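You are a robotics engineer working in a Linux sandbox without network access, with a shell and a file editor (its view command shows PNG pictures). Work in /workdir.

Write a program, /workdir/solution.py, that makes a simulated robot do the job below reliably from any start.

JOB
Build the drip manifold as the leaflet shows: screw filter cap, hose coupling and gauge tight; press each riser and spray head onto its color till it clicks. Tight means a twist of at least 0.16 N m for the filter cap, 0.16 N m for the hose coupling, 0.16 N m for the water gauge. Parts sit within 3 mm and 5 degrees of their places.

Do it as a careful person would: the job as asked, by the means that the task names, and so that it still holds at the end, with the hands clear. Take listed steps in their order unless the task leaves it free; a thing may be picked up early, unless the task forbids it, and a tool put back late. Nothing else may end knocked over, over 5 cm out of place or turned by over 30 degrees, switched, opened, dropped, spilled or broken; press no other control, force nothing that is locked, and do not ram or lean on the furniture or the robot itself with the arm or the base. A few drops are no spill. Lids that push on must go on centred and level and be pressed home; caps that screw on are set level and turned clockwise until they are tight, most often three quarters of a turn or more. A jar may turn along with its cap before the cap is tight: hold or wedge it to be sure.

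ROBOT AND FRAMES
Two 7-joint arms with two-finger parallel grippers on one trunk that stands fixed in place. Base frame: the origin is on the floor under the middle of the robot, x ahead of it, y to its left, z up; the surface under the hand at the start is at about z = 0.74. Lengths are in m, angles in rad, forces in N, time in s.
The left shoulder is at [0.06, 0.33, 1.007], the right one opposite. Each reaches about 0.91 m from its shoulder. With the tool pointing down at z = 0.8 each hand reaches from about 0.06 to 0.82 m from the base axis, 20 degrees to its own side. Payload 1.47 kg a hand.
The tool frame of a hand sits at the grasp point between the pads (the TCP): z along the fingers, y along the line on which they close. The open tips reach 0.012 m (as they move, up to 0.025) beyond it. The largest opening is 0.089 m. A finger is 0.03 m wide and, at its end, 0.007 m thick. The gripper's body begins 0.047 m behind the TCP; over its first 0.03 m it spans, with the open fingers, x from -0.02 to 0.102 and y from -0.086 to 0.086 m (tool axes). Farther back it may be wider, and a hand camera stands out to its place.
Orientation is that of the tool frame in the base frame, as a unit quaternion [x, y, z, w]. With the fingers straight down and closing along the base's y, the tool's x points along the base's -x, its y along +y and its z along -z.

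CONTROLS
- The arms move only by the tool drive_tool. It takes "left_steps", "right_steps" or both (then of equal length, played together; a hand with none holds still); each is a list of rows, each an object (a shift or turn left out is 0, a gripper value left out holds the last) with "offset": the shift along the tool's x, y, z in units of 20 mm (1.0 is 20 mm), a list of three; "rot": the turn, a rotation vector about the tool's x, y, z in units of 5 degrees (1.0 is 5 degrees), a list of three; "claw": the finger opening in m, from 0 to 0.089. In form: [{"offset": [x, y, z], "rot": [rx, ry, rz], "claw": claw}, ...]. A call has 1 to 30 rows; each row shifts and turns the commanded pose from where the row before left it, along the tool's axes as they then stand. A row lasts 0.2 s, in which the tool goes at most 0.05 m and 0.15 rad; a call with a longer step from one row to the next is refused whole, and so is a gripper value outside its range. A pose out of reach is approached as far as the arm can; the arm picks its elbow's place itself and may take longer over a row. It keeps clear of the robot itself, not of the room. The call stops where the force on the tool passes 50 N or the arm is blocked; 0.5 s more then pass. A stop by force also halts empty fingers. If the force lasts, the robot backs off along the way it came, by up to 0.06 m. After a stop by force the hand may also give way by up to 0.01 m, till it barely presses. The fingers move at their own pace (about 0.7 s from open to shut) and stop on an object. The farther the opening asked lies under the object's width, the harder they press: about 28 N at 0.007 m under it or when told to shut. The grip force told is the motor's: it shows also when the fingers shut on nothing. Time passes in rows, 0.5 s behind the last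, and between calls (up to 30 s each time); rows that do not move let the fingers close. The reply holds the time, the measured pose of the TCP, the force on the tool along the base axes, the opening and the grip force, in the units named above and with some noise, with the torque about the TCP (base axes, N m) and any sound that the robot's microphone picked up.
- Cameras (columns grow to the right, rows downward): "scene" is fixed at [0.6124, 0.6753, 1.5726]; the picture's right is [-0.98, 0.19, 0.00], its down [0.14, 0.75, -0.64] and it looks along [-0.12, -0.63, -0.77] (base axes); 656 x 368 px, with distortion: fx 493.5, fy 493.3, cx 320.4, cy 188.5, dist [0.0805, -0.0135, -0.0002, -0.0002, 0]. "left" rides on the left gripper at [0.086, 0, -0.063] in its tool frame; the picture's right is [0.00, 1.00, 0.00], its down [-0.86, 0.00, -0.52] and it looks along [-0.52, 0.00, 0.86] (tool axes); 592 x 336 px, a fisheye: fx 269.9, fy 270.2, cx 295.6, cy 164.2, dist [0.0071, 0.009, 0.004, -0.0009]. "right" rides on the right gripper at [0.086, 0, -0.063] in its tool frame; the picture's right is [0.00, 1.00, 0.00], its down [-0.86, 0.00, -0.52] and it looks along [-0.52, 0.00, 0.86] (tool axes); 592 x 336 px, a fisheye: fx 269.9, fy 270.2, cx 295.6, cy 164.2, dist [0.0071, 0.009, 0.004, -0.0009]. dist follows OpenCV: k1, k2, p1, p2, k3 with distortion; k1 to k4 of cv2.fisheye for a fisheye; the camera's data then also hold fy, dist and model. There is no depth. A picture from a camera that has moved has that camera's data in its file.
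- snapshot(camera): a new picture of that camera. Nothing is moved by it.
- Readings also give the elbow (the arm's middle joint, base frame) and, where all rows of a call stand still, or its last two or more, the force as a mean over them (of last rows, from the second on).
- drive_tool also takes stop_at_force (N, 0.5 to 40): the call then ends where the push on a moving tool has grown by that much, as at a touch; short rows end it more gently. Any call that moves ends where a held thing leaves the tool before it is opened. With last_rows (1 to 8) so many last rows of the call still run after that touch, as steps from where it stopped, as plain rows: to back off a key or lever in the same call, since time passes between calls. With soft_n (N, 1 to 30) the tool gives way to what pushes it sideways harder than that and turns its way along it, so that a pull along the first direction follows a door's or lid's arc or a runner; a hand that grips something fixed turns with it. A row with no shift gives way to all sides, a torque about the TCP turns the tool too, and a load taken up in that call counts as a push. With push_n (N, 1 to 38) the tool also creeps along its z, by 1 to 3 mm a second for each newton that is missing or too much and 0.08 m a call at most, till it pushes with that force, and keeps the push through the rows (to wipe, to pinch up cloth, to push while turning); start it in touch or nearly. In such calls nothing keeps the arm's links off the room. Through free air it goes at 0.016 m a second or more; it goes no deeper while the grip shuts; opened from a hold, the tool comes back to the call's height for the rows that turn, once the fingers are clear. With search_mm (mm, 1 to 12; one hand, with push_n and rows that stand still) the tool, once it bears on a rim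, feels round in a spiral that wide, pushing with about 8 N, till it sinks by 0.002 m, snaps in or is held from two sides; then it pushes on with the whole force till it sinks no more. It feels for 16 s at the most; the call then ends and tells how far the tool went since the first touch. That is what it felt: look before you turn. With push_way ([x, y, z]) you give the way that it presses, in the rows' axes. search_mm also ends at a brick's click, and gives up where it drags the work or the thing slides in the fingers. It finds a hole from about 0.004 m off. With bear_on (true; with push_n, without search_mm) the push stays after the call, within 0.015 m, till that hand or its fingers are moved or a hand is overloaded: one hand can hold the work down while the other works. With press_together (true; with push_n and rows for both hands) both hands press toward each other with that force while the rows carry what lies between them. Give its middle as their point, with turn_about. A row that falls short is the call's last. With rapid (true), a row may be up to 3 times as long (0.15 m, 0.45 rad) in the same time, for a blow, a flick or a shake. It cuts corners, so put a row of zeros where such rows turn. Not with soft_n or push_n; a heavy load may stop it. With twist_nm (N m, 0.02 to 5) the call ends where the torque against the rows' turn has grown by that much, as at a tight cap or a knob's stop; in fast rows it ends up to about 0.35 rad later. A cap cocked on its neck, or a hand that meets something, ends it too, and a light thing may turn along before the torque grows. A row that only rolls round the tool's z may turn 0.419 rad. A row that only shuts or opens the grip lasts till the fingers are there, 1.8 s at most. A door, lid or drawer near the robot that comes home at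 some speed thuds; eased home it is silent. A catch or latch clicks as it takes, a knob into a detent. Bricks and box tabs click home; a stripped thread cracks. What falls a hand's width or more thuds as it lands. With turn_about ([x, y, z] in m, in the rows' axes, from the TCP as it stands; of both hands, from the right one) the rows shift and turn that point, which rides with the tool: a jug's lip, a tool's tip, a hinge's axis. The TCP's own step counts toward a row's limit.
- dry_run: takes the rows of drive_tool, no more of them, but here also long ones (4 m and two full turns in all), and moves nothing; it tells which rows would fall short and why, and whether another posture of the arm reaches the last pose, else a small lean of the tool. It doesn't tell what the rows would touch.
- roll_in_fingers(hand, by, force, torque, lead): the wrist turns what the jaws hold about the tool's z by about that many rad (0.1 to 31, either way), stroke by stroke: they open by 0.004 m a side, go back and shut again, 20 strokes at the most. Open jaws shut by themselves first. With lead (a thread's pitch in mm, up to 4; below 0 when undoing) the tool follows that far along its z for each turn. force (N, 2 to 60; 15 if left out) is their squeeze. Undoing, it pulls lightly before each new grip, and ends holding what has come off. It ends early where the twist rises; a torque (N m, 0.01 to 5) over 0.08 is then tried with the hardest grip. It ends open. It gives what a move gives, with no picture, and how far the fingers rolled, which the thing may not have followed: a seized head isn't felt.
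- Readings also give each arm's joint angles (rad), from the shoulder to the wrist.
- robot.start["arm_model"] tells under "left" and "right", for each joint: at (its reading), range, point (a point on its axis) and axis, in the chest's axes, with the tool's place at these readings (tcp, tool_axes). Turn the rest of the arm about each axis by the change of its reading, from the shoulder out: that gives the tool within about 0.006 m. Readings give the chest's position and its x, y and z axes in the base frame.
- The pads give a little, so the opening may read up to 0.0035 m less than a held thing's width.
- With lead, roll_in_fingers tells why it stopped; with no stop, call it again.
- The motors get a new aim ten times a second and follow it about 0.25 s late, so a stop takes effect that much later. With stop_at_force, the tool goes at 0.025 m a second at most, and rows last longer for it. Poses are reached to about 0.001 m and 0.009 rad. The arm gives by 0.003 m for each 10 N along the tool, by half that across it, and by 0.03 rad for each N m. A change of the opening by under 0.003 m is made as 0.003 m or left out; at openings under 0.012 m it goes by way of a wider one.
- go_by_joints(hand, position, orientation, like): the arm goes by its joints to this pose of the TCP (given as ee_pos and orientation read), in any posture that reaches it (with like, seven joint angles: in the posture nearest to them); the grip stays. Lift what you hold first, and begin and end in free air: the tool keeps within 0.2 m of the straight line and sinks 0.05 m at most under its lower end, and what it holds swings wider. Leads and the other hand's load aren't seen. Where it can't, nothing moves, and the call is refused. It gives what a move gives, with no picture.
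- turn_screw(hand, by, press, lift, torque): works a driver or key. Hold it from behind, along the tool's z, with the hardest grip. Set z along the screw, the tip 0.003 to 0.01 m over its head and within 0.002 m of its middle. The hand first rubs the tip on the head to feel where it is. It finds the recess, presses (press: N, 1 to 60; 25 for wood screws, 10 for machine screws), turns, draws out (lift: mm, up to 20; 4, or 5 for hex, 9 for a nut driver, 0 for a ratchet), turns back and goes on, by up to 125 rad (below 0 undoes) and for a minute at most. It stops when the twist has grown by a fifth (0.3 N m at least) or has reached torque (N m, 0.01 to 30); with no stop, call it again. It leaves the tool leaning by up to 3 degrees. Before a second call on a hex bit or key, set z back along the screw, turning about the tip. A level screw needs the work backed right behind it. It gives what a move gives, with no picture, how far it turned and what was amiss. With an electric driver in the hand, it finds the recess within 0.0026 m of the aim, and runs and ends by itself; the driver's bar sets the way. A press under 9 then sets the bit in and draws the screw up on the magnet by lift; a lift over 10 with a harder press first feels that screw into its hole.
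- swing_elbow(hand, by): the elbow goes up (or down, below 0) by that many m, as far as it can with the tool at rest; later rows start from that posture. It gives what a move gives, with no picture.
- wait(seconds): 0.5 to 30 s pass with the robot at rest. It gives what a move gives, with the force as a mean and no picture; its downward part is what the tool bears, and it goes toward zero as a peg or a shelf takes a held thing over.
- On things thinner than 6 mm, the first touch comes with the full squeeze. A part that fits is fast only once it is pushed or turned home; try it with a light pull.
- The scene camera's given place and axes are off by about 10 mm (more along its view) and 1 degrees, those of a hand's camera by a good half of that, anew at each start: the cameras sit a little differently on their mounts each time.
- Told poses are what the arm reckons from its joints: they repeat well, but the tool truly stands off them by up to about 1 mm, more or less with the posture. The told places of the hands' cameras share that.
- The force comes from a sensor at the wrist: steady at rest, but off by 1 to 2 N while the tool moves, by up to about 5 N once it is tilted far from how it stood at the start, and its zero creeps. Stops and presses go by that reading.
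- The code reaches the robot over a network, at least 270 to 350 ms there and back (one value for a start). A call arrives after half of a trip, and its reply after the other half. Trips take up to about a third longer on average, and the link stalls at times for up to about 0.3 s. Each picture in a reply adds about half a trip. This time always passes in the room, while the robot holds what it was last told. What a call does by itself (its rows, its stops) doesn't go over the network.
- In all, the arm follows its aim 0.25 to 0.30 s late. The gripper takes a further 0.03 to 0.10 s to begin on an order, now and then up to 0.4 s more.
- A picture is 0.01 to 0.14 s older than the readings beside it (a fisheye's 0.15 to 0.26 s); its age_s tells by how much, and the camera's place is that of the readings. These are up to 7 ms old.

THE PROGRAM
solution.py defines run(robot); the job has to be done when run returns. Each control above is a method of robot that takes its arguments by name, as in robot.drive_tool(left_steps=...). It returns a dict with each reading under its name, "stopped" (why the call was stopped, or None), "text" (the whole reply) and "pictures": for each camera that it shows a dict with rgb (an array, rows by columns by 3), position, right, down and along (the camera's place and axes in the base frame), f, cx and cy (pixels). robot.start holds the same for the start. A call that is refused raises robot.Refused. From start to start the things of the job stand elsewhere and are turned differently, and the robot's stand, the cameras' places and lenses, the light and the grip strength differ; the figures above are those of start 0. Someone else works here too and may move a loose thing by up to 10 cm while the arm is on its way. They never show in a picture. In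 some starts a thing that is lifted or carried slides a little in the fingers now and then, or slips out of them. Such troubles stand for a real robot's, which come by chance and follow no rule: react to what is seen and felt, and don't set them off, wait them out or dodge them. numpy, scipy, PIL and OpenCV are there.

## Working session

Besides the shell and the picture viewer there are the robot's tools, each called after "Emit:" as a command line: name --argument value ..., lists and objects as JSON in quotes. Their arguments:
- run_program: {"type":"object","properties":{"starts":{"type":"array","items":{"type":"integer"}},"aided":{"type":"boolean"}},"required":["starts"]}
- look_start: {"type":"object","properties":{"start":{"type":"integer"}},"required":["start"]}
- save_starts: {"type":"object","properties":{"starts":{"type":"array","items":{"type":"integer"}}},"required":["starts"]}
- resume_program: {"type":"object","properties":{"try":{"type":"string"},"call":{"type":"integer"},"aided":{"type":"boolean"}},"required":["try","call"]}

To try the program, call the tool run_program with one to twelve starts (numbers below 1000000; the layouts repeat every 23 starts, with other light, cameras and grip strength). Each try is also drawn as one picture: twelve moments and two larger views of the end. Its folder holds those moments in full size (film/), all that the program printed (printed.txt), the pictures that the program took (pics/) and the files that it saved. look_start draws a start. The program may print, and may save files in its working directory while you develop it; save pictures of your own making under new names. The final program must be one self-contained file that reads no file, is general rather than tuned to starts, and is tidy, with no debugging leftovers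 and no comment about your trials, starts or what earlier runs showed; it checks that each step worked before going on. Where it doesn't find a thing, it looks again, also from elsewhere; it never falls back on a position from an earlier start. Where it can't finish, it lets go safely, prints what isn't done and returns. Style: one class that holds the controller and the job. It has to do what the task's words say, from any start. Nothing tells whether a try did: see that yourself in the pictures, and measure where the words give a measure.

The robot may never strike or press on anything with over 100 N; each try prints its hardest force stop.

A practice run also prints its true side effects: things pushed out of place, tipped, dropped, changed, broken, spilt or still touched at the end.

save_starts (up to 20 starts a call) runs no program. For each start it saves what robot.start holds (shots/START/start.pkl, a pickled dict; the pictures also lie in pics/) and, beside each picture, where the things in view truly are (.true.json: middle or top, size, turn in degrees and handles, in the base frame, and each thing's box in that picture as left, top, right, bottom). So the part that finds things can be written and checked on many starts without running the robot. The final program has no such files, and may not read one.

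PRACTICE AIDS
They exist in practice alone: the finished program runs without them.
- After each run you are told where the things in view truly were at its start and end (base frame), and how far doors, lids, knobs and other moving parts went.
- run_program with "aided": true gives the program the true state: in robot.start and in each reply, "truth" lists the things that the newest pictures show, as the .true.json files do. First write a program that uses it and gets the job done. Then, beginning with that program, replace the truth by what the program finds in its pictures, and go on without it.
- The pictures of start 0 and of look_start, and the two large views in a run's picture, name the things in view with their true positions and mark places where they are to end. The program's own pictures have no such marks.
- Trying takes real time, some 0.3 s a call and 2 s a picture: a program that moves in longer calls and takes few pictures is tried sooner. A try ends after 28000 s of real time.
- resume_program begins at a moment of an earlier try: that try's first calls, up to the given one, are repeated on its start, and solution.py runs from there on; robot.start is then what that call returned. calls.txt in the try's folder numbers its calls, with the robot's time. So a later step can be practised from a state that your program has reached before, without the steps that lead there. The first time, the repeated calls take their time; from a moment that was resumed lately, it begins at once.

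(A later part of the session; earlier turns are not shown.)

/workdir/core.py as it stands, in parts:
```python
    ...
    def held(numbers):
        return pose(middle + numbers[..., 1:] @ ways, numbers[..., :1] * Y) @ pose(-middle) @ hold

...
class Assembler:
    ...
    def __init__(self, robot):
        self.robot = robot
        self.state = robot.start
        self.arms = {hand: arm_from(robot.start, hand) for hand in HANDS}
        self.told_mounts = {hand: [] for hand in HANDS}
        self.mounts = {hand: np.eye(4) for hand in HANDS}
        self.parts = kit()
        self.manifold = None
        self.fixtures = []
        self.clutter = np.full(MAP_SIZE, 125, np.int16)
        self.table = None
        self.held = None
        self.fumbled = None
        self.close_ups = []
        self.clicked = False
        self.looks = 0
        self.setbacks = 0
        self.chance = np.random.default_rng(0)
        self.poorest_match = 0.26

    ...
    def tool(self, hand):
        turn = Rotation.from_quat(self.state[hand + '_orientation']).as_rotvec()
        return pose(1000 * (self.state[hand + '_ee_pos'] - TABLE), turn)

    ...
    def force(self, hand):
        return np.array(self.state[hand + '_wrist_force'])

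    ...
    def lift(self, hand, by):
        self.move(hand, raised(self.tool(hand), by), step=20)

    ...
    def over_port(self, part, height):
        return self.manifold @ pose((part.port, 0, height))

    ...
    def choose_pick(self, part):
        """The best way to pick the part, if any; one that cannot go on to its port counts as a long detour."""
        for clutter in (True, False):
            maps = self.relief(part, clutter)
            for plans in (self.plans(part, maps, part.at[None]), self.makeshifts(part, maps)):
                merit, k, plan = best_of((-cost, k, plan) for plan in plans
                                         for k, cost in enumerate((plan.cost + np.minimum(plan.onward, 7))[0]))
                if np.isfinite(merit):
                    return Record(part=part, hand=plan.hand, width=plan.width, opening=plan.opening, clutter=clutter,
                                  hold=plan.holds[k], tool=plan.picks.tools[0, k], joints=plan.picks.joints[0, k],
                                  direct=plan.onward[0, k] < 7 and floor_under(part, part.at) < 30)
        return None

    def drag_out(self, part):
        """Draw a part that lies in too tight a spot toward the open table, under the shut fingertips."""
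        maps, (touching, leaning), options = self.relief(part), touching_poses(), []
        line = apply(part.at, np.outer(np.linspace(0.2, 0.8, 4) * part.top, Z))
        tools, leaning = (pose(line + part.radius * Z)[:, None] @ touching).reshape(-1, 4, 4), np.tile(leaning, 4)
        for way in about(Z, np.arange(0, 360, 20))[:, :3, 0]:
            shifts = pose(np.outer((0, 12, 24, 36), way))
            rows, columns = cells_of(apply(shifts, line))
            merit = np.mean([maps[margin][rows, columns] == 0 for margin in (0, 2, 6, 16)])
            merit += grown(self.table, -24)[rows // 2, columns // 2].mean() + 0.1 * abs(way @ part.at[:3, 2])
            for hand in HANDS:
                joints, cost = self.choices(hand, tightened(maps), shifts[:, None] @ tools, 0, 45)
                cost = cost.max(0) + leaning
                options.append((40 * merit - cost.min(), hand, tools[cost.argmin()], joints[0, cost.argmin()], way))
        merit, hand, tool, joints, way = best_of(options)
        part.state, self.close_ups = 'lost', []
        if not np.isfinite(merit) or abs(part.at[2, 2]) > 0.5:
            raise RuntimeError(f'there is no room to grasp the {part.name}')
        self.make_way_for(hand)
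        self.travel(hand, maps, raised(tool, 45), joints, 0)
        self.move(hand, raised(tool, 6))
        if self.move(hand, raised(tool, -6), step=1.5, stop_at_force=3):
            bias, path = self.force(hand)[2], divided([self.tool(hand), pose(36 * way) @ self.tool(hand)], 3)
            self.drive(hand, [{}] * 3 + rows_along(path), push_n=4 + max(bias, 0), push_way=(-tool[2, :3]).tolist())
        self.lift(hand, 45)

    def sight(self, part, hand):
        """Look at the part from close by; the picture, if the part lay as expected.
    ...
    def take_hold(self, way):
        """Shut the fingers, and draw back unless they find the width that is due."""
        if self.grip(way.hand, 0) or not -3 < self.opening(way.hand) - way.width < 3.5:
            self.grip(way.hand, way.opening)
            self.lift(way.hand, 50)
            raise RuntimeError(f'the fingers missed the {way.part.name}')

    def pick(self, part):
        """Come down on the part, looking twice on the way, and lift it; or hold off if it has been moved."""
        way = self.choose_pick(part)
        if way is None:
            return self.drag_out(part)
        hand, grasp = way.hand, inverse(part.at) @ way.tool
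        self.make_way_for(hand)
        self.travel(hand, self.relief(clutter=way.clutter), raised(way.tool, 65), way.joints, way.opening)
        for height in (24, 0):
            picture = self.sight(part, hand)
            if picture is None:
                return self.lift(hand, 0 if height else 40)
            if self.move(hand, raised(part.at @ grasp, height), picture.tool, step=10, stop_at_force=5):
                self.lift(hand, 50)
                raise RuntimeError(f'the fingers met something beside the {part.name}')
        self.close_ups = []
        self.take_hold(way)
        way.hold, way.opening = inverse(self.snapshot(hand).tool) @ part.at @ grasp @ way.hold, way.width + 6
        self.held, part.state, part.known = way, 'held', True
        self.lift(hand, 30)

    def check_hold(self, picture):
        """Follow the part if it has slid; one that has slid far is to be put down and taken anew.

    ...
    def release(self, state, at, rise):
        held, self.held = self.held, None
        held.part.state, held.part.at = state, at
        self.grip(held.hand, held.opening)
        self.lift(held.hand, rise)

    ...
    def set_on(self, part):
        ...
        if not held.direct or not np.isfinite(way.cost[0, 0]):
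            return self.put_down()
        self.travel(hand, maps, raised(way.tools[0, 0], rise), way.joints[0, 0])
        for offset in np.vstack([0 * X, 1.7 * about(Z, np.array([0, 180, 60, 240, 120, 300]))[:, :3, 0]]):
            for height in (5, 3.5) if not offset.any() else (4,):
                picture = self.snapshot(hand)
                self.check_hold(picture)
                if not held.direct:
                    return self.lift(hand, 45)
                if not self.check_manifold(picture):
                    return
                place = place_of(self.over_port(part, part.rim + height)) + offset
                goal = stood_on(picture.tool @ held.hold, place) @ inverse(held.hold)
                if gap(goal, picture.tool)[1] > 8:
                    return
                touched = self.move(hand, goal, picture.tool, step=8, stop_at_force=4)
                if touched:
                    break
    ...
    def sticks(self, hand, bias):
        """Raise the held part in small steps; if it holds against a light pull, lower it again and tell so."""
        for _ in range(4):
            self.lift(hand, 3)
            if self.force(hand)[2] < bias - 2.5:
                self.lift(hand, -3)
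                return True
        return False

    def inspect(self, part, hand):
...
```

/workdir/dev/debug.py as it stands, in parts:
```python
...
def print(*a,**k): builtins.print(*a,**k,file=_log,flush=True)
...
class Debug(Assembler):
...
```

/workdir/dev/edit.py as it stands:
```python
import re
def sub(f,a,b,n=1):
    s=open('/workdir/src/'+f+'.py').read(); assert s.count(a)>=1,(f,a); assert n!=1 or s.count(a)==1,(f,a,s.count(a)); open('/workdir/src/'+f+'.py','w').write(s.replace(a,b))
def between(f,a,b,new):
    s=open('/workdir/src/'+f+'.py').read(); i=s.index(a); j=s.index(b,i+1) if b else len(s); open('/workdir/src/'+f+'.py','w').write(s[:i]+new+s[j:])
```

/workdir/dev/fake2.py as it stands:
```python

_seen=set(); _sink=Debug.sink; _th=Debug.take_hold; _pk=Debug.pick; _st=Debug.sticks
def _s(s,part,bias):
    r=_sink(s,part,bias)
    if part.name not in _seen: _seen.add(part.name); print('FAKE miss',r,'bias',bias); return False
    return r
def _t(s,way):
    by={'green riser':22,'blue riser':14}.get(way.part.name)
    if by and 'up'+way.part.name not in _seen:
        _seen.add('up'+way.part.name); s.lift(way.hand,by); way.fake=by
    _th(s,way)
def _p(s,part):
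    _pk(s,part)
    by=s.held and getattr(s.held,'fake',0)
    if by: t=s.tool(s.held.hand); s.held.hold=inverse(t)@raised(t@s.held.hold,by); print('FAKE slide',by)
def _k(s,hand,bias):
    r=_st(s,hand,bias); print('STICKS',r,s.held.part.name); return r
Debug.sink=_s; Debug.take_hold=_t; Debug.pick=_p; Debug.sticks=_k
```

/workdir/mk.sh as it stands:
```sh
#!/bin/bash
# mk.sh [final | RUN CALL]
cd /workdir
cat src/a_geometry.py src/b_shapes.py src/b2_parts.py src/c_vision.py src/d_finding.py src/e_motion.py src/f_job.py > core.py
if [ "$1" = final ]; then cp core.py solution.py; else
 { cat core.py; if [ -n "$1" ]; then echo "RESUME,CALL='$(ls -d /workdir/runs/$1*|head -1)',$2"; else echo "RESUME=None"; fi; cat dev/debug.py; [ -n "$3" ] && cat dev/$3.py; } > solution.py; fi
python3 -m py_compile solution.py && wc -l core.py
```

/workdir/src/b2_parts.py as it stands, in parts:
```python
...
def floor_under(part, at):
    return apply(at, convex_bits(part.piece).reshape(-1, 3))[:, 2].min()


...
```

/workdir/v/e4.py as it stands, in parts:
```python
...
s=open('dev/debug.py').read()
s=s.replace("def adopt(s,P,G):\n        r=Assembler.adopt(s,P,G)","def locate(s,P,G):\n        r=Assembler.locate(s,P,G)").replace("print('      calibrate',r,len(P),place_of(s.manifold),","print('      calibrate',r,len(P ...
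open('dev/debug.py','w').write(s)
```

Emit:
run_program --starts '[242,250,251]' --aided true

```text
start 242: the program ran to its end; ended at 1792 s after 1038 calls; force stops 0; side effects: none; picture: runs/059_start242/film.png
truly, at the start (base frame, m): drip manifold middle [0.629, 0.031, 0.78], turned -90.0 degrees; filter screen middle [0.451, 0.311, 0.763], turned -107.0 degrees; filter cap middle [0.637, 0.377, 0.754], turned 19.0 degrees; hose coupling middle [0.538, 0.316, 0.753], turned -126.0 degrees; water gauge middle [0.414, 0.058, 0.759], turned 38.0 degrees; red riser middle [0.616, -0.256, 0.748], turned -108.0 degrees; red spray head middle [0.469, -0.277, 0.748], turned 9.0 degrees; yellow riser middle [0.651, -0.197, 0.787], turned -90.0 degrees; yellow spray head middle [0.523, 0.022, 0.748], turned -66.0 degrees; green riser middle [0.489, -0.197, 0.795], turned -90.0 degrees; green spray head middle [0.46, -0.053, 0.748], turned 56.0 degrees; blue riser middle [0.597, -0.197, 0.802], turned -90.0 degrees; blue spray head middle [0.52, 0.102, 0.748], turned 48.0 degrees; gauge block middle [0.505, 0.17, 0.748], turned -90.0 degrees; riser block middle [0.57, -0.197, 0.749], turned -90.0 degrees; manifold leaflet middle [0.792, 0.051, 0.873], turned -89.0 degrees
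truly, at the end (base frame, m): drip manifold middle [0.625, -0.048, 0.79], turned -96.0 degrees; filter cap middle [0.634, 0.039, 0.83], turned 4.0 degrees; hose coupling middle [0.64, 0.103, 0.824], turned 109.0 degrees; water gauge middle [0.627, -0.031, 0.823], turned 9.0 degrees; red riser middle [0.621, -0.085, 0.836], turned 153.0 degrees; red spray head middle [0.503, -0.077, 0.748], turned 180.0 degrees; yellow riser middle [0.617, -0.122, 0.845], turned -82.0 degrees; yellow spray head middle [0.523, 0.022, 0.748], turned -66.0 degrees; green riser middle [0.614, -0.158, 0.855], turned -55.0 degrees; green spray head middle [0.46, -0.053, 0.748], turned 56.0 degrees; blue riser middle [0.61, -0.194, 0.865], turned -153.0 degrees; blue spray head middle [0.52, 0.102, 0.748], turned 48.0 degrees; thumb nut middle [0.49, 0.513, 0.747], turned -90.0 degrees; thumb nut middle [0.56, 0.533, 0.747], turned -90.0 degrees; chain sprocket middle [0.548, 0.615, 0.749], turned -90.0 degrees
Not done: red spray head, yellow spray head, green spray head, blue spray head.
END t 1792.2 cpu 95 rss 148

start 250: the program ran to its end; ended at 1936 s after 1118 calls; force stops 0; side effects: none; picture: runs/059_start250/film.png
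truly, at the start (base frame, m): drip manifold middle [0.633, -0.068, 0.78], turned -91.0 degrees; filter screen middle [0.549, 0.166, 0.763], turned -105.0 degrees; filter cap middle [0.462, 0.158, 0.754], turned 40.0 degrees; hose coupling middle [0.62, 0.281, 0.753], turned -166.0 degrees; water gauge middle [0.466, 0.305, 0.759], turned -177.0 degrees; red riser middle [0.5, -0.227, 0.748], turned -102.0 degrees; red spray head middle [0.443, -0.034, 0.748], turned 83.0 degrees; yellow riser middle [0.651, -0.297, 0.787], turned -90.0 degrees; yellow spray head middle [0.485, -0.023, 0.748], turned -29.0 degrees; green riser middle [0.489, -0.297, 0.795], turned -90.0 degrees; green spray head middle [0.425, -0.321, 0.748], turned 9.0 degrees; blue riser middle [0.597, -0.297, 0.802], turned -90.0 degrees; blue spray head middle [0.475, -0.15, 0.748], turned -70.0 degrees; gauge block middle [0.505, 0.07, 0.748], turned -90.0 degrees; riser block middle [0.57, -0.297, 0.749], turned -90.0 degrees; thumb nut middle [0.49, 0.413, 0.747], turned -90.0 degrees
truly, at the end (base frame, m): drip manifold middle [0.656, -0.107, 0.79], turned -83.0 degrees; filter cap middle [0.646, -0.02, 0.829], turned 7.0 degrees; hose coupling middle [0.639, 0.044, 0.824], turned -76.0 degrees; water gauge middle [0.654, -0.09, 0.822], turned -110.0 degrees; red riser middle [0.66, -0.144, 0.835], turned -173.0 degrees; red spray head middle [0.66, -0.142, 0.869], turned 157.0 degrees; yellow riser middle [0.664, -0.18, 0.844], turned -85.0 degrees; yellow spray head middle [0.442, -0.193, 0.748], turned 60.0 degrees; green riser middle [0.669, -0.217, 0.854], turned -12.0 degrees; green spray head middle [0.425, -0.321, 0.748], turned 9.0 degrees; blue riser middle [0.673, -0.253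, 0.863], turned -81.0 degrees; blue spray head middle [0.475, -0.15, 0.748], turned -70.0 degrees; end cap middle [0.47, 0.5, 0.747], turned -90.0 degrees; thumb nut middle [0.49, 0.413, 0.747], turned -90.0 degrees; chain sprocket middle [0.548, 0.515, 0.749], turned -90.0 degrees; thumb nut middle [0.56, 0.433, 0.747], turned -90.0 degrees
Not done: yellow spray head, green spray head, blue spray head.
END t 1935.6 cpu 103 rss 147

start 251: the program ran to its end; ended at 1591 s after 846 calls; force stops 0; side effects: none; picture: runs/059_start251/film.png
truly, at the start (base frame, m): drip manifold middle [0.587, 0.115, 0.78], turned -91.0 degrees; filter screen middle [0.513, 0.513, 0.763], turned 141.0 degrees; filter cap middle [0.713, 0.397, 0.754], turned 93.0 degrees; hose coupling middle [0.383, 0.248, 0.753], turned -82.0 degrees; water gauge middle [0.449, 0.407, 0.759], turned 160.0 degrees; red riser middle [0.452, -0.024, 0.748], turned -165.0 degrees; red spray head middle [0.453, -0.208, 0.748], turned -65.0 degrees; yellow riser middle [0.595, -0.15, 0.787], turned -92.0 degrees; yellow spray head middle [0.385, 0.187, 0.748], turned 63.0 degrees; green riser middle [0.433, -0.144, 0.795], turned -92.0 degrees; green spray head middle [0.438, 0.16, 0.748], turned -58.0 degrees; blue riser middle [0.541, -0.148, 0.802], turned -92.0 degrees; blue spray head middle [0.379, 0.118, 0.748], turned -76.0 degrees; riser block middle [0.514, -0.147, 0.749], turned -92.0 degrees; gauge block middle [0.455, 0.22, 0.748], turned -90.0 degrees; manifold leaflet middle [0.752, 0.1, 0.873], turned -90.0 degrees
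truly, at the end (base frame, m): drip manifold middle [0.612, -0.031, 0.792], turned -88.0 degrees; filter cap middle [0.61, 0.057, 0.83], turned 87.0 degrees; hose coupling middle [0.607, 0.121, 0.824], turned 88.0 degrees; water gauge middle [0.612, -0.014, 0.824], turned 100.0 degrees; red riser middle [0.614, -0.068, 0.837], turned 154.0 degrees; red spray head middle [0.614, -0.066, 0.872], turned 153.0 degrees; yellow riser middle [0.615, -0.104, 0.847], turned -89.0 degrees; yellow spray head middle [0.615, -0.102, 0.889], turned -178.0 degrees; green riser middle [0.616, -0.141, 0.857], turned -67.0 degrees; green spray head middle [0.435, 0.106, 0.748], turned -145.0 degrees; blue riser middle [0.618, -0.177, 0.867], turned 139.0 degrees; blue spray head middle [0.379, 0.118, 0.748], turned -76.0 degrees; thumb nut middle [0.44, 0.563, 0.747], turned -90.0 degrees; thumb nut middle [0.51, 0.583, 0.747], turned -90.0 degrees; chain sprocket middle [0.498, 0.665, 0.749], turned -90.0 degrees; motor capacitor middle [0.595, 0.56, 0.766], turned -90.0 degrees
Not done: green spray head, blue spray head.
END t 1591.3 cpu 73 rss 147
```

```bash
cd /workdir; cat > v/st.py <<'E'
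import glob,re,sys
num=lambda s:[float(x) for x in re.findall(r'-?\d+\.?\d*(?:e-?\d+)?',s)]
for f in sorted(glob.glob('/workdir/runs/'+sys.argv[1]+'*/log.txt')):
    L=open(f).read().split('\n'); print(f.split('/')[-2])
    for i,l in enumerate(L):
        if l.startswith('FAKE miss'):
            b=num(l)[-1]; k=i-1
            while ' F ' not in L[k]: k-=1
            rows=[L[k]]; j=i+1
            while not L[j].startswith('STICKS'): rows.append(L[j]); j+=1
            rows.append(L[j+1])
            print('  ',L[j][7:].ljust(24),l.split()[2],'bias %.1f'%b,' '.join('%.1f:%.1f'%(num(r.split(' F ')[0].split('[')[-1])[2],num(r.split(' F ')[1].split(' T ')[0])[2]-b) for r in rows if ' F ' in r))
E
./py v/st.py 059
```

```text
059_start242
   False filter screen      True bias 0.0 108.6:0.3 112.0:-0.1 115.0:-0.4 117.9:-0.4 120.3:-0.2 162.4:-0.3
   False filter cap         True bias -0.2 109.2:4.1 109.3:0.2 112.9:-0.2 115.2:0.1 118.2:-0.2 138.6:-0.3
   False hose coupling      True bias -0.8 86.6:3.8 86.6:-2.2 89.5:0.0 92.6:0.1 95.8:0.2 115.5:-0.3
   False water gauge        True bias -0.9 100.5:2.1 100.5:-1.6 104.9:-0.1 108.1:0.2 111.1:0.2 131.7:0.2
   False red riser          True bias 0.9 96.9:9.7 97.1:5.5 97.2:2.2 98.7:-0.9 102.1:-0.9 128.4:0.0
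   False yellow riser       True bias -0.3 116.5:8.6 116.5:4.9 116.5:2.6 117.0:-0.9 120.8:-0.1 146.9:-0.3
   False green riser        True bias -0.2 131.4:0.5 133.9:-0.2 137.4:-0.1 140.4:-0.2 143.0:-0.3 163.3:-0.2
   False blue riser         True bias 0.0 145.7:7.1 145.8:3.2 146.6:-0.4 150.1:-0.4 152.9:-0.3 176.3:-0.5
   False red spray head     True bias -0.4 115.3:18.3 115.4:14.0 115.5:11.0 115.6:6.5 115.7:2.0 142.5:-7.2
059_start250
   False filter screen      True bias -0.1 107.2:3.6 108.7:-0.2 111.8:-0.3 114.5:-0.4 117.3:-0.3 162.1:-0.2
   True filter cap          True bias -0.4 108.6:4.0 108.8:1.3 108.6:-3.8 108.6:1.6 107.4:-0.4
   False hose coupling      True bias -1.0 86.0:5.3 86.0:0.8 89.4:-0.3 91.8:-0.5 95.0:-0.3 115.1:-0.1
   True water gauge         True bias -1.4 99.0:4.8 99.0:1.1 99.0:-4.7 99.0:1.2 98.2:0.8
   False red riser          True bias -1.4 99.2:0.2 102.2:-0.2 105.1:-0.2 107.9:-0.4 111.2:0.0 130.7:-0.4
   False yellow riser       True bias -0.5 118.3:-0.3 121.6:-0.1 124.4:-0.3 126.5:-0.1 129.6:-0.1 149.9:-0.1
   False green riser        True bias -0.5 131.7:-0.2 135.0:-0.4 138.0:-0.1 141.0:-0.1 143.8:-0.1 164.3:-0.1
   False blue riser         True bias -0.7 147.6:0.1 151.0:-0.4 153.9:-0.4 156.6:-0.5 159.7:-0.2 179.2:0.1
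   True red spray head      True bias -0.5 115.1:13.5 115.2:8.4 115.3:2.5 115.8:-1.4 117.0:-6.8 115.5:-3.6 116.2:-0.1
   False yellow spray head  True bias -0.8 131.2:18.5 131.2:15.2 131.3:12.2 131.3:9.1 131.4:5.4 148.7:-5.9
059_start251
   False filter screen      True bias -0.2 108.1:1.0 110.3:-0.4 114.3:0.2 116.4:0.0 119.9:0.0 162.4:0.0
   False filter cap         True bias -0.2 109.2:4.7 109.2:-0.1 112.9:-0.5 115.7:-0.3 118.5:-0.2 138.5:-0.2
   False hose coupling      True bias -0.8 86.9:6.1 86.9:0.4 90.5:-0.4 92.8:-0.3 96.2:-0.2 115.6:-0.1
   False water gauge        True bias -0.6 99.4:5.7 99.4:0.6 103.0:-0.1 105.3:-0.2 109.2:-0.1 128.7:-0.2
   False red riser          True bias 2.3 96.6:6.0 96.7:2.6 97.9:-0.3 101.6:-0.4 104.7:-0.2 127.0:-0.5
   False yellow riser       True bias -0.3 117.6:3.0 118.5:0.3 122.3:0.2 125.3:0.4 128.0:0.1 148.1:0.2
   False green riser        True bias 0.0 131.6:0.2 134.9:-0.1 137.8:0.2 141.1:0.0 144.0:0.2 164.2:-0.2
   False blue riser         True bias 1.3 136.8:10.4 136.8:5.1 136.9:0.2 139.8:-0.1 143.0:0.2 168.2:-0.2
   False red spray head     True bias 2.0 118.2:19.0 118.3:13.7 118.3:9.8 118.4:6.0 118.9:3.0 140.6:-0.1
   False yellow spray head  True bias -2.2 131.8:19.3 131.8:13.9 131.9:9.1 132.1:4.6 132.6:1.5 155.8:-6.6
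   False green spray head   True bias 2.1 144.1:12.8 144.2:8.9 144.3:6.0 144.4:1.4 144.8:-2.2 174.4:-5.9
```

```bash
cd /workdir && cat > /tmp/e.py <<'E'
exec(open('/workdir/dev/edit.py').read())
sub('f_job',"""        \"\"\"Raise the held part in small steps; if it holds against a light pull, lower it again and tell so.\"\"\"
        for _ in range(4):
            self.lift(hand, 3)
            if self.force(hand)[2] < bias - 2.5:
                self.lift(hand, -3)
                return True
        return False
""","""        \"\"\"Ease off till the held part has risen; if it holds against a light pull, lower it again and tell so.\"\"\"
        level = self.tool(hand)[2, 3] + 5
        for _ in range(15):
            self.lift(hand, 3)
            if self.force(hand)[2] < bias - 2:
                self.lift(hand, -3)
                return True
            if self.tool(hand)[2, 3] > level:
                break
        return False
""")
E
./py /tmp/e.py; for r in 242 250 251; do echo $r; grep -n "^==\|Setback\|FAKE\|hold \|place " runs/059_start$r/log.txt | sed -n '/green riser loose/,/red spray head loose/p' | cut -d: -f2- | cut -c1-150 | grep -v "^== .* set\|FAKE miss"; done | head -64
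```

```text
242
== green riser loose call 411 t 749.5 cpu 40
FAKE slide 22
== green riser held call 422 t 764.4 cpu 40
      hold [0.28 0.27 0.45 0.48 0.36 0.59] [-0.13  0.01 21.62] -0.0 SLID true-old [-1.01 -0.87 21.18] tilt 0 1
== green riser held call 426 t 769.7 cpu 40
   place [ 489.53 -198.12   55.  ] [0. 0. 1.] z [ 0. -0. -1.]
== green riser loose call 432 t 780.1 cpu 41
== green riser held call 442 t 792.1 cpu 41
      hold [0.56 0.52 0.56 0.33] [ 0.   -0.02  0.  ] -0.0  true-old [-0.99  0.01 -0.23] tilt 0 1
      hold [0.55 0.5  0.44 0.39] [0.   0.12 0.  ] -0.0  true-old [-1.01 -0.68  0.38] tilt 0 0
      hold [0.58 0.52 0.59 0.34] [0.   0.08 0.  ] -0.0  true-old [-0.79 -0.69  0.23] tilt 0 0
== blue riser loose call 479 t 842.4 cpu 42
FAKE slide 14
== blue riser held call 490 t 856.6 cpu 43
      hold [0.41 0.38 0.53 0.6  0.46 0.6 ] [-0.05  0.03 14.07] -0.0 SLID true-old [-0.88 -1.05 14.14] tilt 0 0
== blue riser held call 494 t 861.5 cpu 43
   place [ 597.06 -197.73   62.5 ] [0. 0. 1.] z [ 0. -0. -1.]
== blue riser loose call 500 t 871.9 cpu 44
== blue riser held call 509 t 883.7 cpu 44
      hold [0.58 0.56 0.58 0.33] [0.   0.29 0.  ] -0.0  true-old [-0.78 -0.35 -0.42] tilt 0 0
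      hold [0.56 0.54 0.55 0.4 ] [0. 0. 0.] -0.0  true-old [-0.89 -0.26  0.27] tilt 0 0
      hold [0.61 0.56 0.62 0.34] [0.   0.23 0.  ] -0.0  true-old [-0.55 -0.28 -0.23] tilt 0 0
== red spray head loose call 538 t 924.1 cpu 45
250
== green riser loose call 391 t 720.1 cpu 40
FAKE slide 22
== green riser held call 402 t 734.9 cpu 41
      hold [0.27 0.25 0.3  0.51 0.33 0.65] [ 0.01  0.04 22.27] 0.2 SLID true-old [-0.56  0.85 22.67] tilt 0 0
== green riser held call 406 t 740.7 cpu 41
   place [ 490.08 -295.32   55.  ] [0. 0. 1.] z [-0.  0. -1.]
== green riser loose call 412 t 750.9 cpu 42
== green riser held call 422 t 763.1 cpu 42
      hold [0.62 0.6  0.59 0.48] [ 0.   -0.39  0.  ] -0.0  true-old [-2.2  -1.33 -0.29] tilt 0 1
      hold [0.49 0.47 0.28 0.23] [0.   0.18 0.  ] -0.0  true-old [-1.77 -0.31 -0.35] tilt 0 1
      hold [0.63 0.62 0.59 0.29] [ 0.   -0.11  0.  ] -0.0  true-old [-2.1  -0.15  0.56] tilt 0 0
== blue riser loose call 456 t 809.0 cpu 43
FAKE slide 14
== blue riser held call 467 t 823.1 cpu 44
      hold [0.59 0.34 0.67 0.72 0.54 0.67] [ 0.35  0.11 12.03] 0.7 SLID true-old [-1.93  0.15 14.27] tilt 0 0
== blue riser held call 471 t 828.1 cpu 44
   place [ 597.75 -295.13   62.5 ] [0. 0. 1.] z [-0.   -0.02 -1.  ]
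== blue riser loose call 477 t 838.7 cpu 44
== blue riser held call 486 t 850.6 cpu 45
      hold [0.67 0.66 0.64 0.39] [ 0.   -0.33  0.  ] 0.0  true-old [-1.7  -0.12 -0.48] tilt 0 0
      hold [0.62 0.61 0.58 0.41] [ 0. -0.  0.] 0.0  true-old [-1.77 -0.36 -0.48] tilt 0 0
      hold [0.66 0.65 0.64 0.39] [ 0.   -0.03  0.  ] 0.0  true-old [-2.06  0.17  0.01] tilt 0 1
== red spray head loose call 522 t 898.3 cpu 46
251
== green riser loose call 402 t 749.2 cpu 36
FAKE slide 22
== green riser held call 413 t 764.5 cpu 37
      hold [0.25 0.24 0.41 0.49 0.32 0.63] [-0.05  0.12 21.63] 0.0 SLID true-old [-0.64  0.35 21.99] tilt 0 1
== green riser held call 417 t 770.7 cpu 37
   place [ 433.31 -144.18   55.  ] [0. 0. 1.] z [ 0. -0. -1.]
== green riser loose call 423 t 781.1 cpu 37
== green riser held call 433 t 793.6 cpu 38
      hold [0.65 0.61 0.58 0.31] [0.   0.58 0.  ] -0.0  true-old [-0.06  1.   -0.36] tilt 0 1
      hold [0.55 0.55 0.38 0.34] [0.   0.09 0.  ] -0.0  true-old [ 0.25  0.7  -0.35] tilt 0 0
      hold [0.6  0.59 0.54 0.31] [ 0.   -0.03  0.  ] -0.0  true-old [-0.34  0.52 -0.13] tilt 0 0
== blue riser loose call 469 t 845.1 cpu 39
FAKE slide 14
== blue riser held call 480 t 860.1 cpu 39
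      hold [0.53 0.34 0.59 0.67 0.51 0.61] [ 0.68  0.09 11.11] 1.2 SLID true-old [ 0.2   1.   13.75] tilt 0 0
```

```bash
cd /workdir && cat > /tmp/e.py <<'E'
exec(open('/workdir/dev/edit.py').read())
sub('f_job',"""                    return self.lift(hand, 45)
                if not self.check_manifold""","""                    self.lift(hand, 45)
                    raise RuntimeError(f'the {part.name} has slid in the fingers')
                if not self.check_manifold""")
sub('f_job',"""        self.close_ups = []
        self.take_hold(way)
""","""        self.close_ups, bias = [], self.force(hand)[2]
        self.take_hold(way)
""")
sub('f_job',"""        self.held, part.state, part.known = way, 'held', True
        self.lift(hand, 30)
""","""        self.held, part.state, part.known = way, 'held', True
        if floor_under(part, part.at) > 30 and self.sticks(hand, bias):
            return self.release('set', self.over_port(part, part.seat), 55)
        self.lift(hand, 30)
""")
E
./py /tmp/e.py; cat >> dev/fake2.py <<'E'
_rl=Debug.release
def _r(s,state,at,rise):
    part=s.held.part; _rl(s,state,at,rise)
    if state=='set' and part.name in('yellow riser','red spray head','blue spray head') and 'loose'+part.name not in _seen:
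        _seen.add('loose'+part.name); part.state='loose'; print('FAKE loose')
Debug.release=_r
_seen|={'upgreen riser','upblue riser','filter screen'}
E
./mk.sh "" "" fake2
```

```text
1904 core.py
```

Emit:
run_program --starts '[242,250,251]' --aided true

```text
start 242: the program ran to its end; ended at 1621 s after 1036 calls; force stops 0; side effects: none; picture: runs/060_start242/film.png
truly, at the start (base frame, m): drip manifold middle [0.629, 0.031, 0.78], turned -90.0 degrees; filter screen middle [0.451, 0.311, 0.763], turned -107.0 degrees; filter cap middle [0.637, 0.377, 0.754], turned 19.0 degrees; hose coupling middle [0.538, 0.316, 0.753], turned -126.0 degrees; water gauge middle [0.414, 0.058, 0.759], turned 38.0 degrees; red riser middle [0.616, -0.256, 0.748], turned -108.0 degrees; red spray head middle [0.469, -0.277, 0.748], turned 9.0 degrees; yellow riser middle [0.651, -0.197, 0.787], turned -90.0 degrees; yellow spray head middle [0.523, 0.022, 0.748], turned -66.0 degrees; green riser middle [0.489, -0.197, 0.795], turned -90.0 degrees; green spray head middle [0.46, -0.053, 0.748], turned 56.0 degrees; blue riser middle [0.597, -0.197, 0.802], turned -90.0 degrees; blue spray head middle [0.52, 0.102, 0.748], turned 48.0 degrees; gauge block middle [0.505, 0.17, 0.748], turned -90.0 degrees; riser block middle [0.57, -0.197, 0.749], turned -90.0 degrees; manifold leaflet middle [0.792, 0.051, 0.873], turned -89.0 degrees
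truly, at the end (base frame, m): drip manifold middle [0.628, 0.033, 0.78], turned -89.0 degrees; filter cap middle [0.627, 0.118, 0.824], turned 14.0 degrees; hose coupling middle [0.626, 0.183, 0.822], turned 110.0 degrees; water gauge middle [0.628, 0.048, 0.813], turned 32.0 degrees; red riser middle [0.629, -0.007, 0.823], turned 172.0 degrees; red spray head middle [0.469, -0.277, 0.748], turned 9.0 degrees; yellow riser middle [0.629, -0.044, 0.832], turned -20.0 degrees; yellow spray head middle [0.523, 0.022, 0.748], turned -66.0 degrees; green riser middle [0.489, -0.197, 0.795], turned -90.0 degrees; green spray head middle [0.46, -0.053, 0.748], turned 56.0 degrees; blue riser middle [0.597, -0.197, 0.802], turned -90.0 degrees; blue spray head middle [0.52, 0.102, 0.748], turned 48.0 degrees; thumb nut middle [0.49, 0.513, 0.747], turned -90.0 degrees; thumb nut middle [0.56, 0.533, 0.747], turned -90.0 degrees; chain sprocket middle [0.548, 0.615, 0.749], turned -90.0 degrees
Not done: yellow riser, green riser, blue riser, red spray head, yellow spray head, green spray head, blue spray head.
END t 1620.4 cpu 67 rss 148

start 250: the program ran to its end; ended at 1746 s after 1114 calls; force stops 0; side effects: none; picture: runs/060_start250/film.png
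truly, at the start (base frame, m): drip manifold middle [0.633, -0.068, 0.78], turned -91.0 degrees; filter screen middle [0.549, 0.166, 0.763], turned -105.0 degrees; filter cap middle [0.462, 0.158, 0.754], turned 40.0 degrees; hose coupling middle [0.62, 0.281, 0.753], turned -166.0 degrees; water gauge middle [0.466, 0.305, 0.759], turned -177.0 degrees; red riser middle [0.5, -0.227, 0.748], turned -102.0 degrees; red spray head middle [0.443, -0.034, 0.748], turned 83.0 degrees; yellow riser middle [0.651, -0.297, 0.787], turned -90.0 degrees; yellow spray head middle [0.485, -0.023, 0.748], turned -29.0 degrees; green riser middle [0.489, -0.297, 0.795], turned -90.0 degrees; green spray head middle [0.425, -0.321, 0.748], turned 9.0 degrees; blue riser middle [0.597, -0.297, 0.802], turned -90.0 degrees; blue spray head middle [0.475, -0.15, 0.748], turned -70.0 degrees; gauge block middle [0.505, 0.07, 0.748], turned -90.0 degrees; riser block middle [0.57, -0.297, 0.749], turned -90.0 degrees; thumb nut middle [0.49, 0.413, 0.747], turned -90.0 degrees
truly, at the end (base frame, m): drip manifold middle [0.637, -0.067, 0.78], turned -90.0 degrees; filter cap middle [0.637, 0.018, 0.824], turned 3.0 degrees; hose coupling middle [0.637, 0.083, 0.822], turned 118.0 degrees; water gauge middle [0.637, -0.052, 0.813], turned -131.0 degrees; red riser middle [0.637, -0.107, 0.823], turned 162.0 degrees; red spray head middle [0.443, -0.034, 0.748], turned 83.0 degrees; yellow riser middle [0.637, -0.144, 0.832], turned -46.0 degrees; yellow spray head middle [0.485, -0.023, 0.748], turned -29.0 degrees; green riser middle [0.489, -0.297, 0.795], turned -90.0 degrees; green spray head middle [0.425, -0.321, 0.748], turned 9.0 degrees; blue riser middle [0.597,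 -0.297, 0.802], turned -90.0 degrees; blue spray head middle [0.475, -0.15, 0.748], turned -70.0 degrees; end cap middle [0.47, 0.5, 0.747], turned -90.0 degrees; thumb nut middle [0.49, 0.413, 0.747], turned -90.0 degrees; chain sprocket middle [0.548, 0.515, 0.749], turned -90.0 degrees; thumb nut middle [0.56, 0.433, 0.747], turned -90.0 degrees
Not done: yellow riser, green riser, blue riser, red spray head, yellow spray head, green spray head, blue spray head.
END t 1745.6 cpu 77 rss 147

start 251: the program ran to its end; ended at 1961 s after 1220 calls; force stops 1, the hardest at 50 N; side effects: none; picture: runs/060_start251/film.png
truly, at the start (base frame, m): drip manifold middle [0.587, 0.115, 0.78], turned -91.0 degrees; filter screen middle [0.513, 0.513, 0.763], turned 141.0 degrees; filter cap middle [0.713, 0.397, 0.754], turned 93.0 degrees; hose coupling middle [0.383, 0.248, 0.753], turned -82.0 degrees; water gauge middle [0.449, 0.407, 0.759], turned 160.0 degrees; red riser middle [0.452, -0.024, 0.748], turned -165.0 degrees; red spray head middle [0.453, -0.208, 0.748], turned -65.0 degrees; yellow riser middle [0.595, -0.15, 0.787], turned -92.0 degrees; yellow spray head middle [0.385, 0.187, 0.748], turned 63.0 degrees; green riser middle [0.433, -0.144, 0.795], turned -92.0 degrees; green spray head middle [0.438, 0.16, 0.748], turned -58.0 degrees; blue riser middle [0.541, -0.148, 0.802], turned -92.0 degrees; blue spray head middle [0.379, 0.118, 0.748], turned -76.0 degrees; riser block middle [0.514, -0.147, 0.749], turned -92.0 degrees; gauge block middle [0.455, 0.22, 0.748], turned -90.0 degrees; manifold leaflet middle [0.752, 0.1, 0.873], turned -90.0 degrees
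truly, at the end (base frame, m): drip manifold middle [0.586, 0.113, 0.78], turned -90.0 degrees; filter cap middle [0.585, 0.198, 0.824], turned 88.0 degrees; hose coupling middle [0.585, 0.263, 0.822], turned 78.0 degrees; water gauge middle [0.585, 0.128, 0.813], turned 179.0 degrees; red riser middle [0.586, 0.073, 0.823], turned 157.0 degrees; red spray head middle [0.586, 0.073, 0.858], turned 151.0 degrees; yellow riser middle [0.586, 0.036, 0.831], turned -73.0 degrees; yellow spray head middle [0.586, 0.036, 0.873], turned -140.0 degrees; green riser middle [0.586, -0.001, 0.838], turned -49.0 degrees; green spray head middle [0.586, -0.001, 0.888], turned 179.0 degrees; blue riser middle [0.586, -0.038, 0.846], turned -92.0 degrees; blue spray head middle [0.586, -0.038, 0.903], turned -134.0 degrees; thumb nut middle [0.44, 0.563, 0.747], turned -90.0 degrees; end cap middle [0.42, 0.65, 0.747], turned -90.0 degrees; thumb nut middle [0.51, 0.583, 0.747], turned -90.0 degrees; chain sprocket middle [0.498, 0.665, 0.749], turned -90.0 degrees
The manifold is built.
END t 1961.0 cpu 73 rss 147
```

```bash
cd /workdir; ./py v/st.py 060 | cut -c1-200 | grep -v "cap\|coupling\|gauge"; for r in 242 250 251; do grep Setback runs/060_start$r/log.txt | uniq -c; done; grep -n "" runs/060_start242/log.txt | sed -n '/yellow riser held/,$p' | cut -d: -f2- | grep -v "hold \|refit\|confirm" | sed 's/ T \[[^]]*\]//; s/ q .*\(\[.heard\)/ \1/; s/ q [^h]*$//' | cut -c1-130 | sed -n '1,70p'
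```

```text
060_start242
   False red riser          True bias 0.8 97.3:8.4 97.5:4.9 97.7:0.7 99.6:-0.2 102.7:-0.6 127.9:-0.1
   False yellow riser       True bias -0.3 116.5:8.6 116.5:5.3 116.7:1.7 117.4:-0.6 121.1:-0.8 124.5:0.1 147.2:-0.1
060_start250
   False red riser          True bias -1.4 96.2:10.6 96.3:6.9 96.4:3.4 97.2:0.0 100.3:0.0 103.7:-0.1 127.2:-0.3
   False yellow riser       True bias -0.2 116.0:-0.2 119.0:-0.6 122.2:-0.2 146.3:-0.5
060_start251
   False red riser          True bias 1.8 96.8:7.0 97.0:3.2 98.6:0.4 102.0:0.3 127.4:0.5
   False yellow riser       True bias 0.2 116.9:2.6 117.9:0.1 120.8:-0.2 123.9:-0.2 147.3:-0.1
   False green riser        True bias -0.5 130.8:1.2 134.2:0.0 136.9:0.0 161.1:0.0
   False blue riser         True bias -0.6 147.3:0.2 150.4:0.0 153.4:0.2 175.9:0.4
   True red spray head      True bias 1.5 118.5:19.3 118.6:13.9 118.6:10.2 118.7:5.6 118.9:2.9 119.8:0.1 120.2:-2.5 119.9:0.6 119.7:-0.4
   True yellow spray head   True bias -2.7 133.1:18.6 133.0:14.0 133.1:9.3 133.3:4.6 133.7:2.3 133.7:-1.9 136.9:-4.6 134.7:-4.0 135.2:0.1
   True green spray head    True bias 1.6 142.8:14.5 142.8:9.5 142.9:4.6 143.4:-0.1 144.8:-5.1 143.4:-1.8 143.5:0.2
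   True blue spray head     True bias -2.3 158.7:18.3 158.7:14.3 158.8:10.4 158.8:6.2 158.9:2.6 159.1:-4.0 158.9:3.6 158.2:0.2
      1 Setback: the water gauge slipped from the fingers.
      1 Setback: the water gauge does not go onto its port.
== yellow riser held call 347 t 663.1 cpu 35
349 r 16  t 667.7 [633.6 -42.1 151.6] F [-0.3  0.  -0.3] w 12.7
350 snapshot right TRUE man [631.  35.] -88.0 TRUE part [633. -43. 127.] -16.0 0
351 r 4 {'stop_at_force': 4} t 670.0 [632.8 -42.4 131.8] F [-0.3  0.  -0.3] w 12.7
352 snapshot right TRUE man [631.  35.] -88.0 TRUE part [632. -44. 107.] -16.0 0
353 r 2 {'stop_at_force': 4} t 671.8 [632.8 -42.3 131. ] F [-0.1 -0.1 -0.3] w 12.7
354 r 6 {'push_n': 4.7} t 673.9 [633.3 -41.6 118.9] F [ 0.3  1.1 -0.2] w 12.7
      foot [-1.25  0.06 -7.85] tilt 0.1
355 r 6 {'push_n': 9.7} t 676.0 [634.  -41.2 116.5] F [-0.2  0.7  8.3] w 12.7
      foot [ -1.63   0.77 -10.25] tilt 0.1
356 snapshot right TRUE man [631.  34.] -88.0 TRUE part [633. -43.  92.] -16.0 0
FAKE miss True bias -0.3
357 r 2  t 677.7 [633.6 -41.3 116.5] F [0.3 0.6 5. ] w 12.7
358 r 2  t 679.0 [633.  -41.3 116.7] F [2.2 1.5 1.4] w 12.7
359 r 2  t 680.3 [632.1 -41.4 117.4] F [ 2.4  1.6 -0.9] w 12.7
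360 r 2  t 681.5 [631.5 -41.7 121.1] F [ 0.5  1.7 -1.1] w 12.7
361 r 2  t 682.8 [632.1 -42.2 124.5] F [-0.3  0.1 -0.2] w 12.7
STICKS False yellow riser
362 r 3  t 684.2 [632.2 -42.1 147.2] F [-0.3 -0.1 -0.4] w 12.4
363 snapshot right TRUE man [630.  34.] -89.0 TRUE part [631. -44. 120.] -14.0 0
364 r 4 {'stop_at_force': 4} t 686.5 [631.9 -43.2 130.4] F [-0.3  0.1 -0.3] w 12.4
365 r 6 {'push_n': 4.7} t 688.5 [632.1 -42.3 126.7] F [-1.9 -0.3  5.5] w 12.4
      foot [-0.93  1.01 -0.05] tilt 0.0
366 r 6 {'push_n': 9.7} t 690.6 [631.4 -42.2 118.4] F [-1.5 -0.5  6.1] w 12.4
      foot [-1.04  0.31 -8.35] tilt 0.0
367 r 6 {'push_n': 15.7} t 692.7 [631.7 -42.1 118.3] F [-1.1 -0.1 14.8] w 12.4
      foot [-1.25  0.55 -8.45] tilt 0.1
368 snapshot right TRUE man [629.  34.] -89.0 TRUE part [631. -43.  92.] -14.0 1
369 r 1  t 695.6 [631.5 -42.4 118.6] F [-0.2 -0.1 -0.3] w 18.4
370 r 4  t 697.3 [629.5 -43.5 161.4] F [-0.2  0.1 -0.4] w 18.4
FAKE loose
== yellow riser loose call 370 t 697.3 cpu 36
   pick right width 12.5 11 slant 0 direct False clutter True z [ 0.  0. -1.] [ 0.51  0.63 -0.07  1.29  0.04  1.22 -0.63]
372 r 4  t 699.5 [631.3 -43.5 182.9] F [-0.1 -0.2 -0.3] w 18.4
373 r 1  t 700.8 [631.3 -43.5 182.8] F [-0.3 -0.2 -0.2] w 23.6
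374 snapshot right TRUE man [629.  34.] -89.0 TRUE part [631. -43.  92.] -13.0 0
375 r 6 {'stop_at_force': 5} t 704.0 [631.5 -42.1 141.7] F [-0.1 -0.1 -0.1] w 23.6
376 snapshot right TRUE man [629.  34.] -89.0 TRUE part [631. -43.  92.] -13.0 0
377 r 4 {'stop_at_force': 5} t 706.5 [632.2 -41.6 117.5] F [ 0.   0.  -0.2] w 23.6
378 r 1  t 707.7 [632.2 -41.5 117.9] F [-0.2  0.   0. ] w 12.4
379 snapshot right TRUE man [629.  34.] -89.0 TRUE part [631. -44.  92.] -14.0 0
380 r 2  t 709.4 [632.4 -41.4 121.1] F [-0.2 -0.1 -0.5] w 12.4
381 r 2  t 710.7 [632.2 -41.6 124.2] F [-0.1  0.2 -0.6] w 12.4
STICKS False yellow riser
382 r 3  t 712.1 [632.7 -41.6 154.1] F [-0.2  0.  -0.6] w 12.4
== yellow riser held call 382 t 712.1 cpu 36
   place [632.41 -41.65  93.34] [0. 0. 1.] z [-0. -0. -1.]
384 r 2  t 714.2 [632.2 -41.7 180.3] F [ 0.   0.  -0.5] w 12.4
385 r 2  t 715.6 [632.  -41.6 144.4] F [-0.1  0.  -0.5] w 12.4
386 r 13 {'stop_at_force': 3} t 718.6 [631.5 -41.2 118. ] F [ 0.  -0.1  0.5] w 12.4 q [ 0.5   0.69 -0.04  1.38  0.03  1.08 -0.61] 
387 r 1  t 719.9 [631.4 -41.3 117.9] F [-0.4 -0.1 -0.2] w 18.4
388 r 5  t 721.7 [631.9 -41.4 177.7] F [-0.2  0.2 -0.5] w 18.4
== yellow riser loose call 388 t 721.7 cpu 37
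   pick right width 12.5 11 slant 0 direct False clutter True z [ 0.  0. -1.] [ 0.49  0.64 -0.04  1.28  0.02  1.23 -0.61]
389 r 2  t 723.2 [632.6 -41.8 182.9] F [ 0.   0.  -0.3] w 18.4
390 r 1  t 724.5 [632.6 -41.7 183. ] F [-0.3  0.1 -0.5] w 23.6
391 snapshot right TRUE man [629.  34.] -89.0 TRUE part [631. -43.  92.] -14.0 0
392 r 6 {'stop_at_force': 5} t 727.6 [631.1 -42.  142.5] F [ 0.  -0.1 -0.4] w 23.6
393 snapshot right TRUE man [629.  34.] -89.0 TRUE part [631. -43.  92.] -14.0 0
394 r 4 {'stop_at_force': 5} t 730.1 [631.6 -41.9 118. ] F [ 0.1  0.2 -0.3] w 23.6
395 r 1  t 731.4 [631.7 -42.  118.4] F [0.  0.  0.5] w 12.4
396 snapshot right TRUE man [629.  34.] -89.0 TRUE part [631. -43.  92.] -14.0 1
397 r 2  t 733.1 [631.6 -41.9 121.2] F [ 0.   0.1 -0.1] w 12.4
398 r 2  t 734.4 [631.5 -42.  124.3] F [-0.2 -0.1 -0.3] w 12.4
STICKS False yellow riser
399 r 3  t 735.8 [631.9 -41.8 153.7] F [-0.2 -0.2 -0.5] w 12.4
== yellow riser held call 399 t 735.8 cpu 37
   place [631.43 -42.01  93.34] [0. 0. 1.] z [-0.  0. -1.]
401 r 2  t 737.8 [631.4 -41.2 181.4] F [ 0.   0.  -0.2] w 12.4
402 r 2  t 739.2 [631.  -42.2 145.3] F [-0.2  0.1 -0.3] w 12.4
```

```bash
cd /workdir && cat > /tmp/e.py <<'E'
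exec(open('/workdir/dev/edit.py').read())
sub('f_job',"""        \"\"\"The best way to pick the part, if any; one that cannot go on to its port counts as a long detour.\"\"\"
""","""        \"\"\"The best way to pick the part, if any; one that cannot go on to its port counts as a long detour.

        A part that is perched askew on its port goes by way of the table, unless it cannot stand there.
        \"\"\"
        perched = floor_under(part, part.at) > 30 and 'riser' not in part.name
""")
sub('f_job',"direct=plan.onward[0, k] < 7 and floor_under(part, part.at) < 30)","direct=plan.onward[0, k] < 7 and not perched)")
E
./py /tmp/e.py; ./mk.sh "" "" fake2
```

```text
1908 core.py
```

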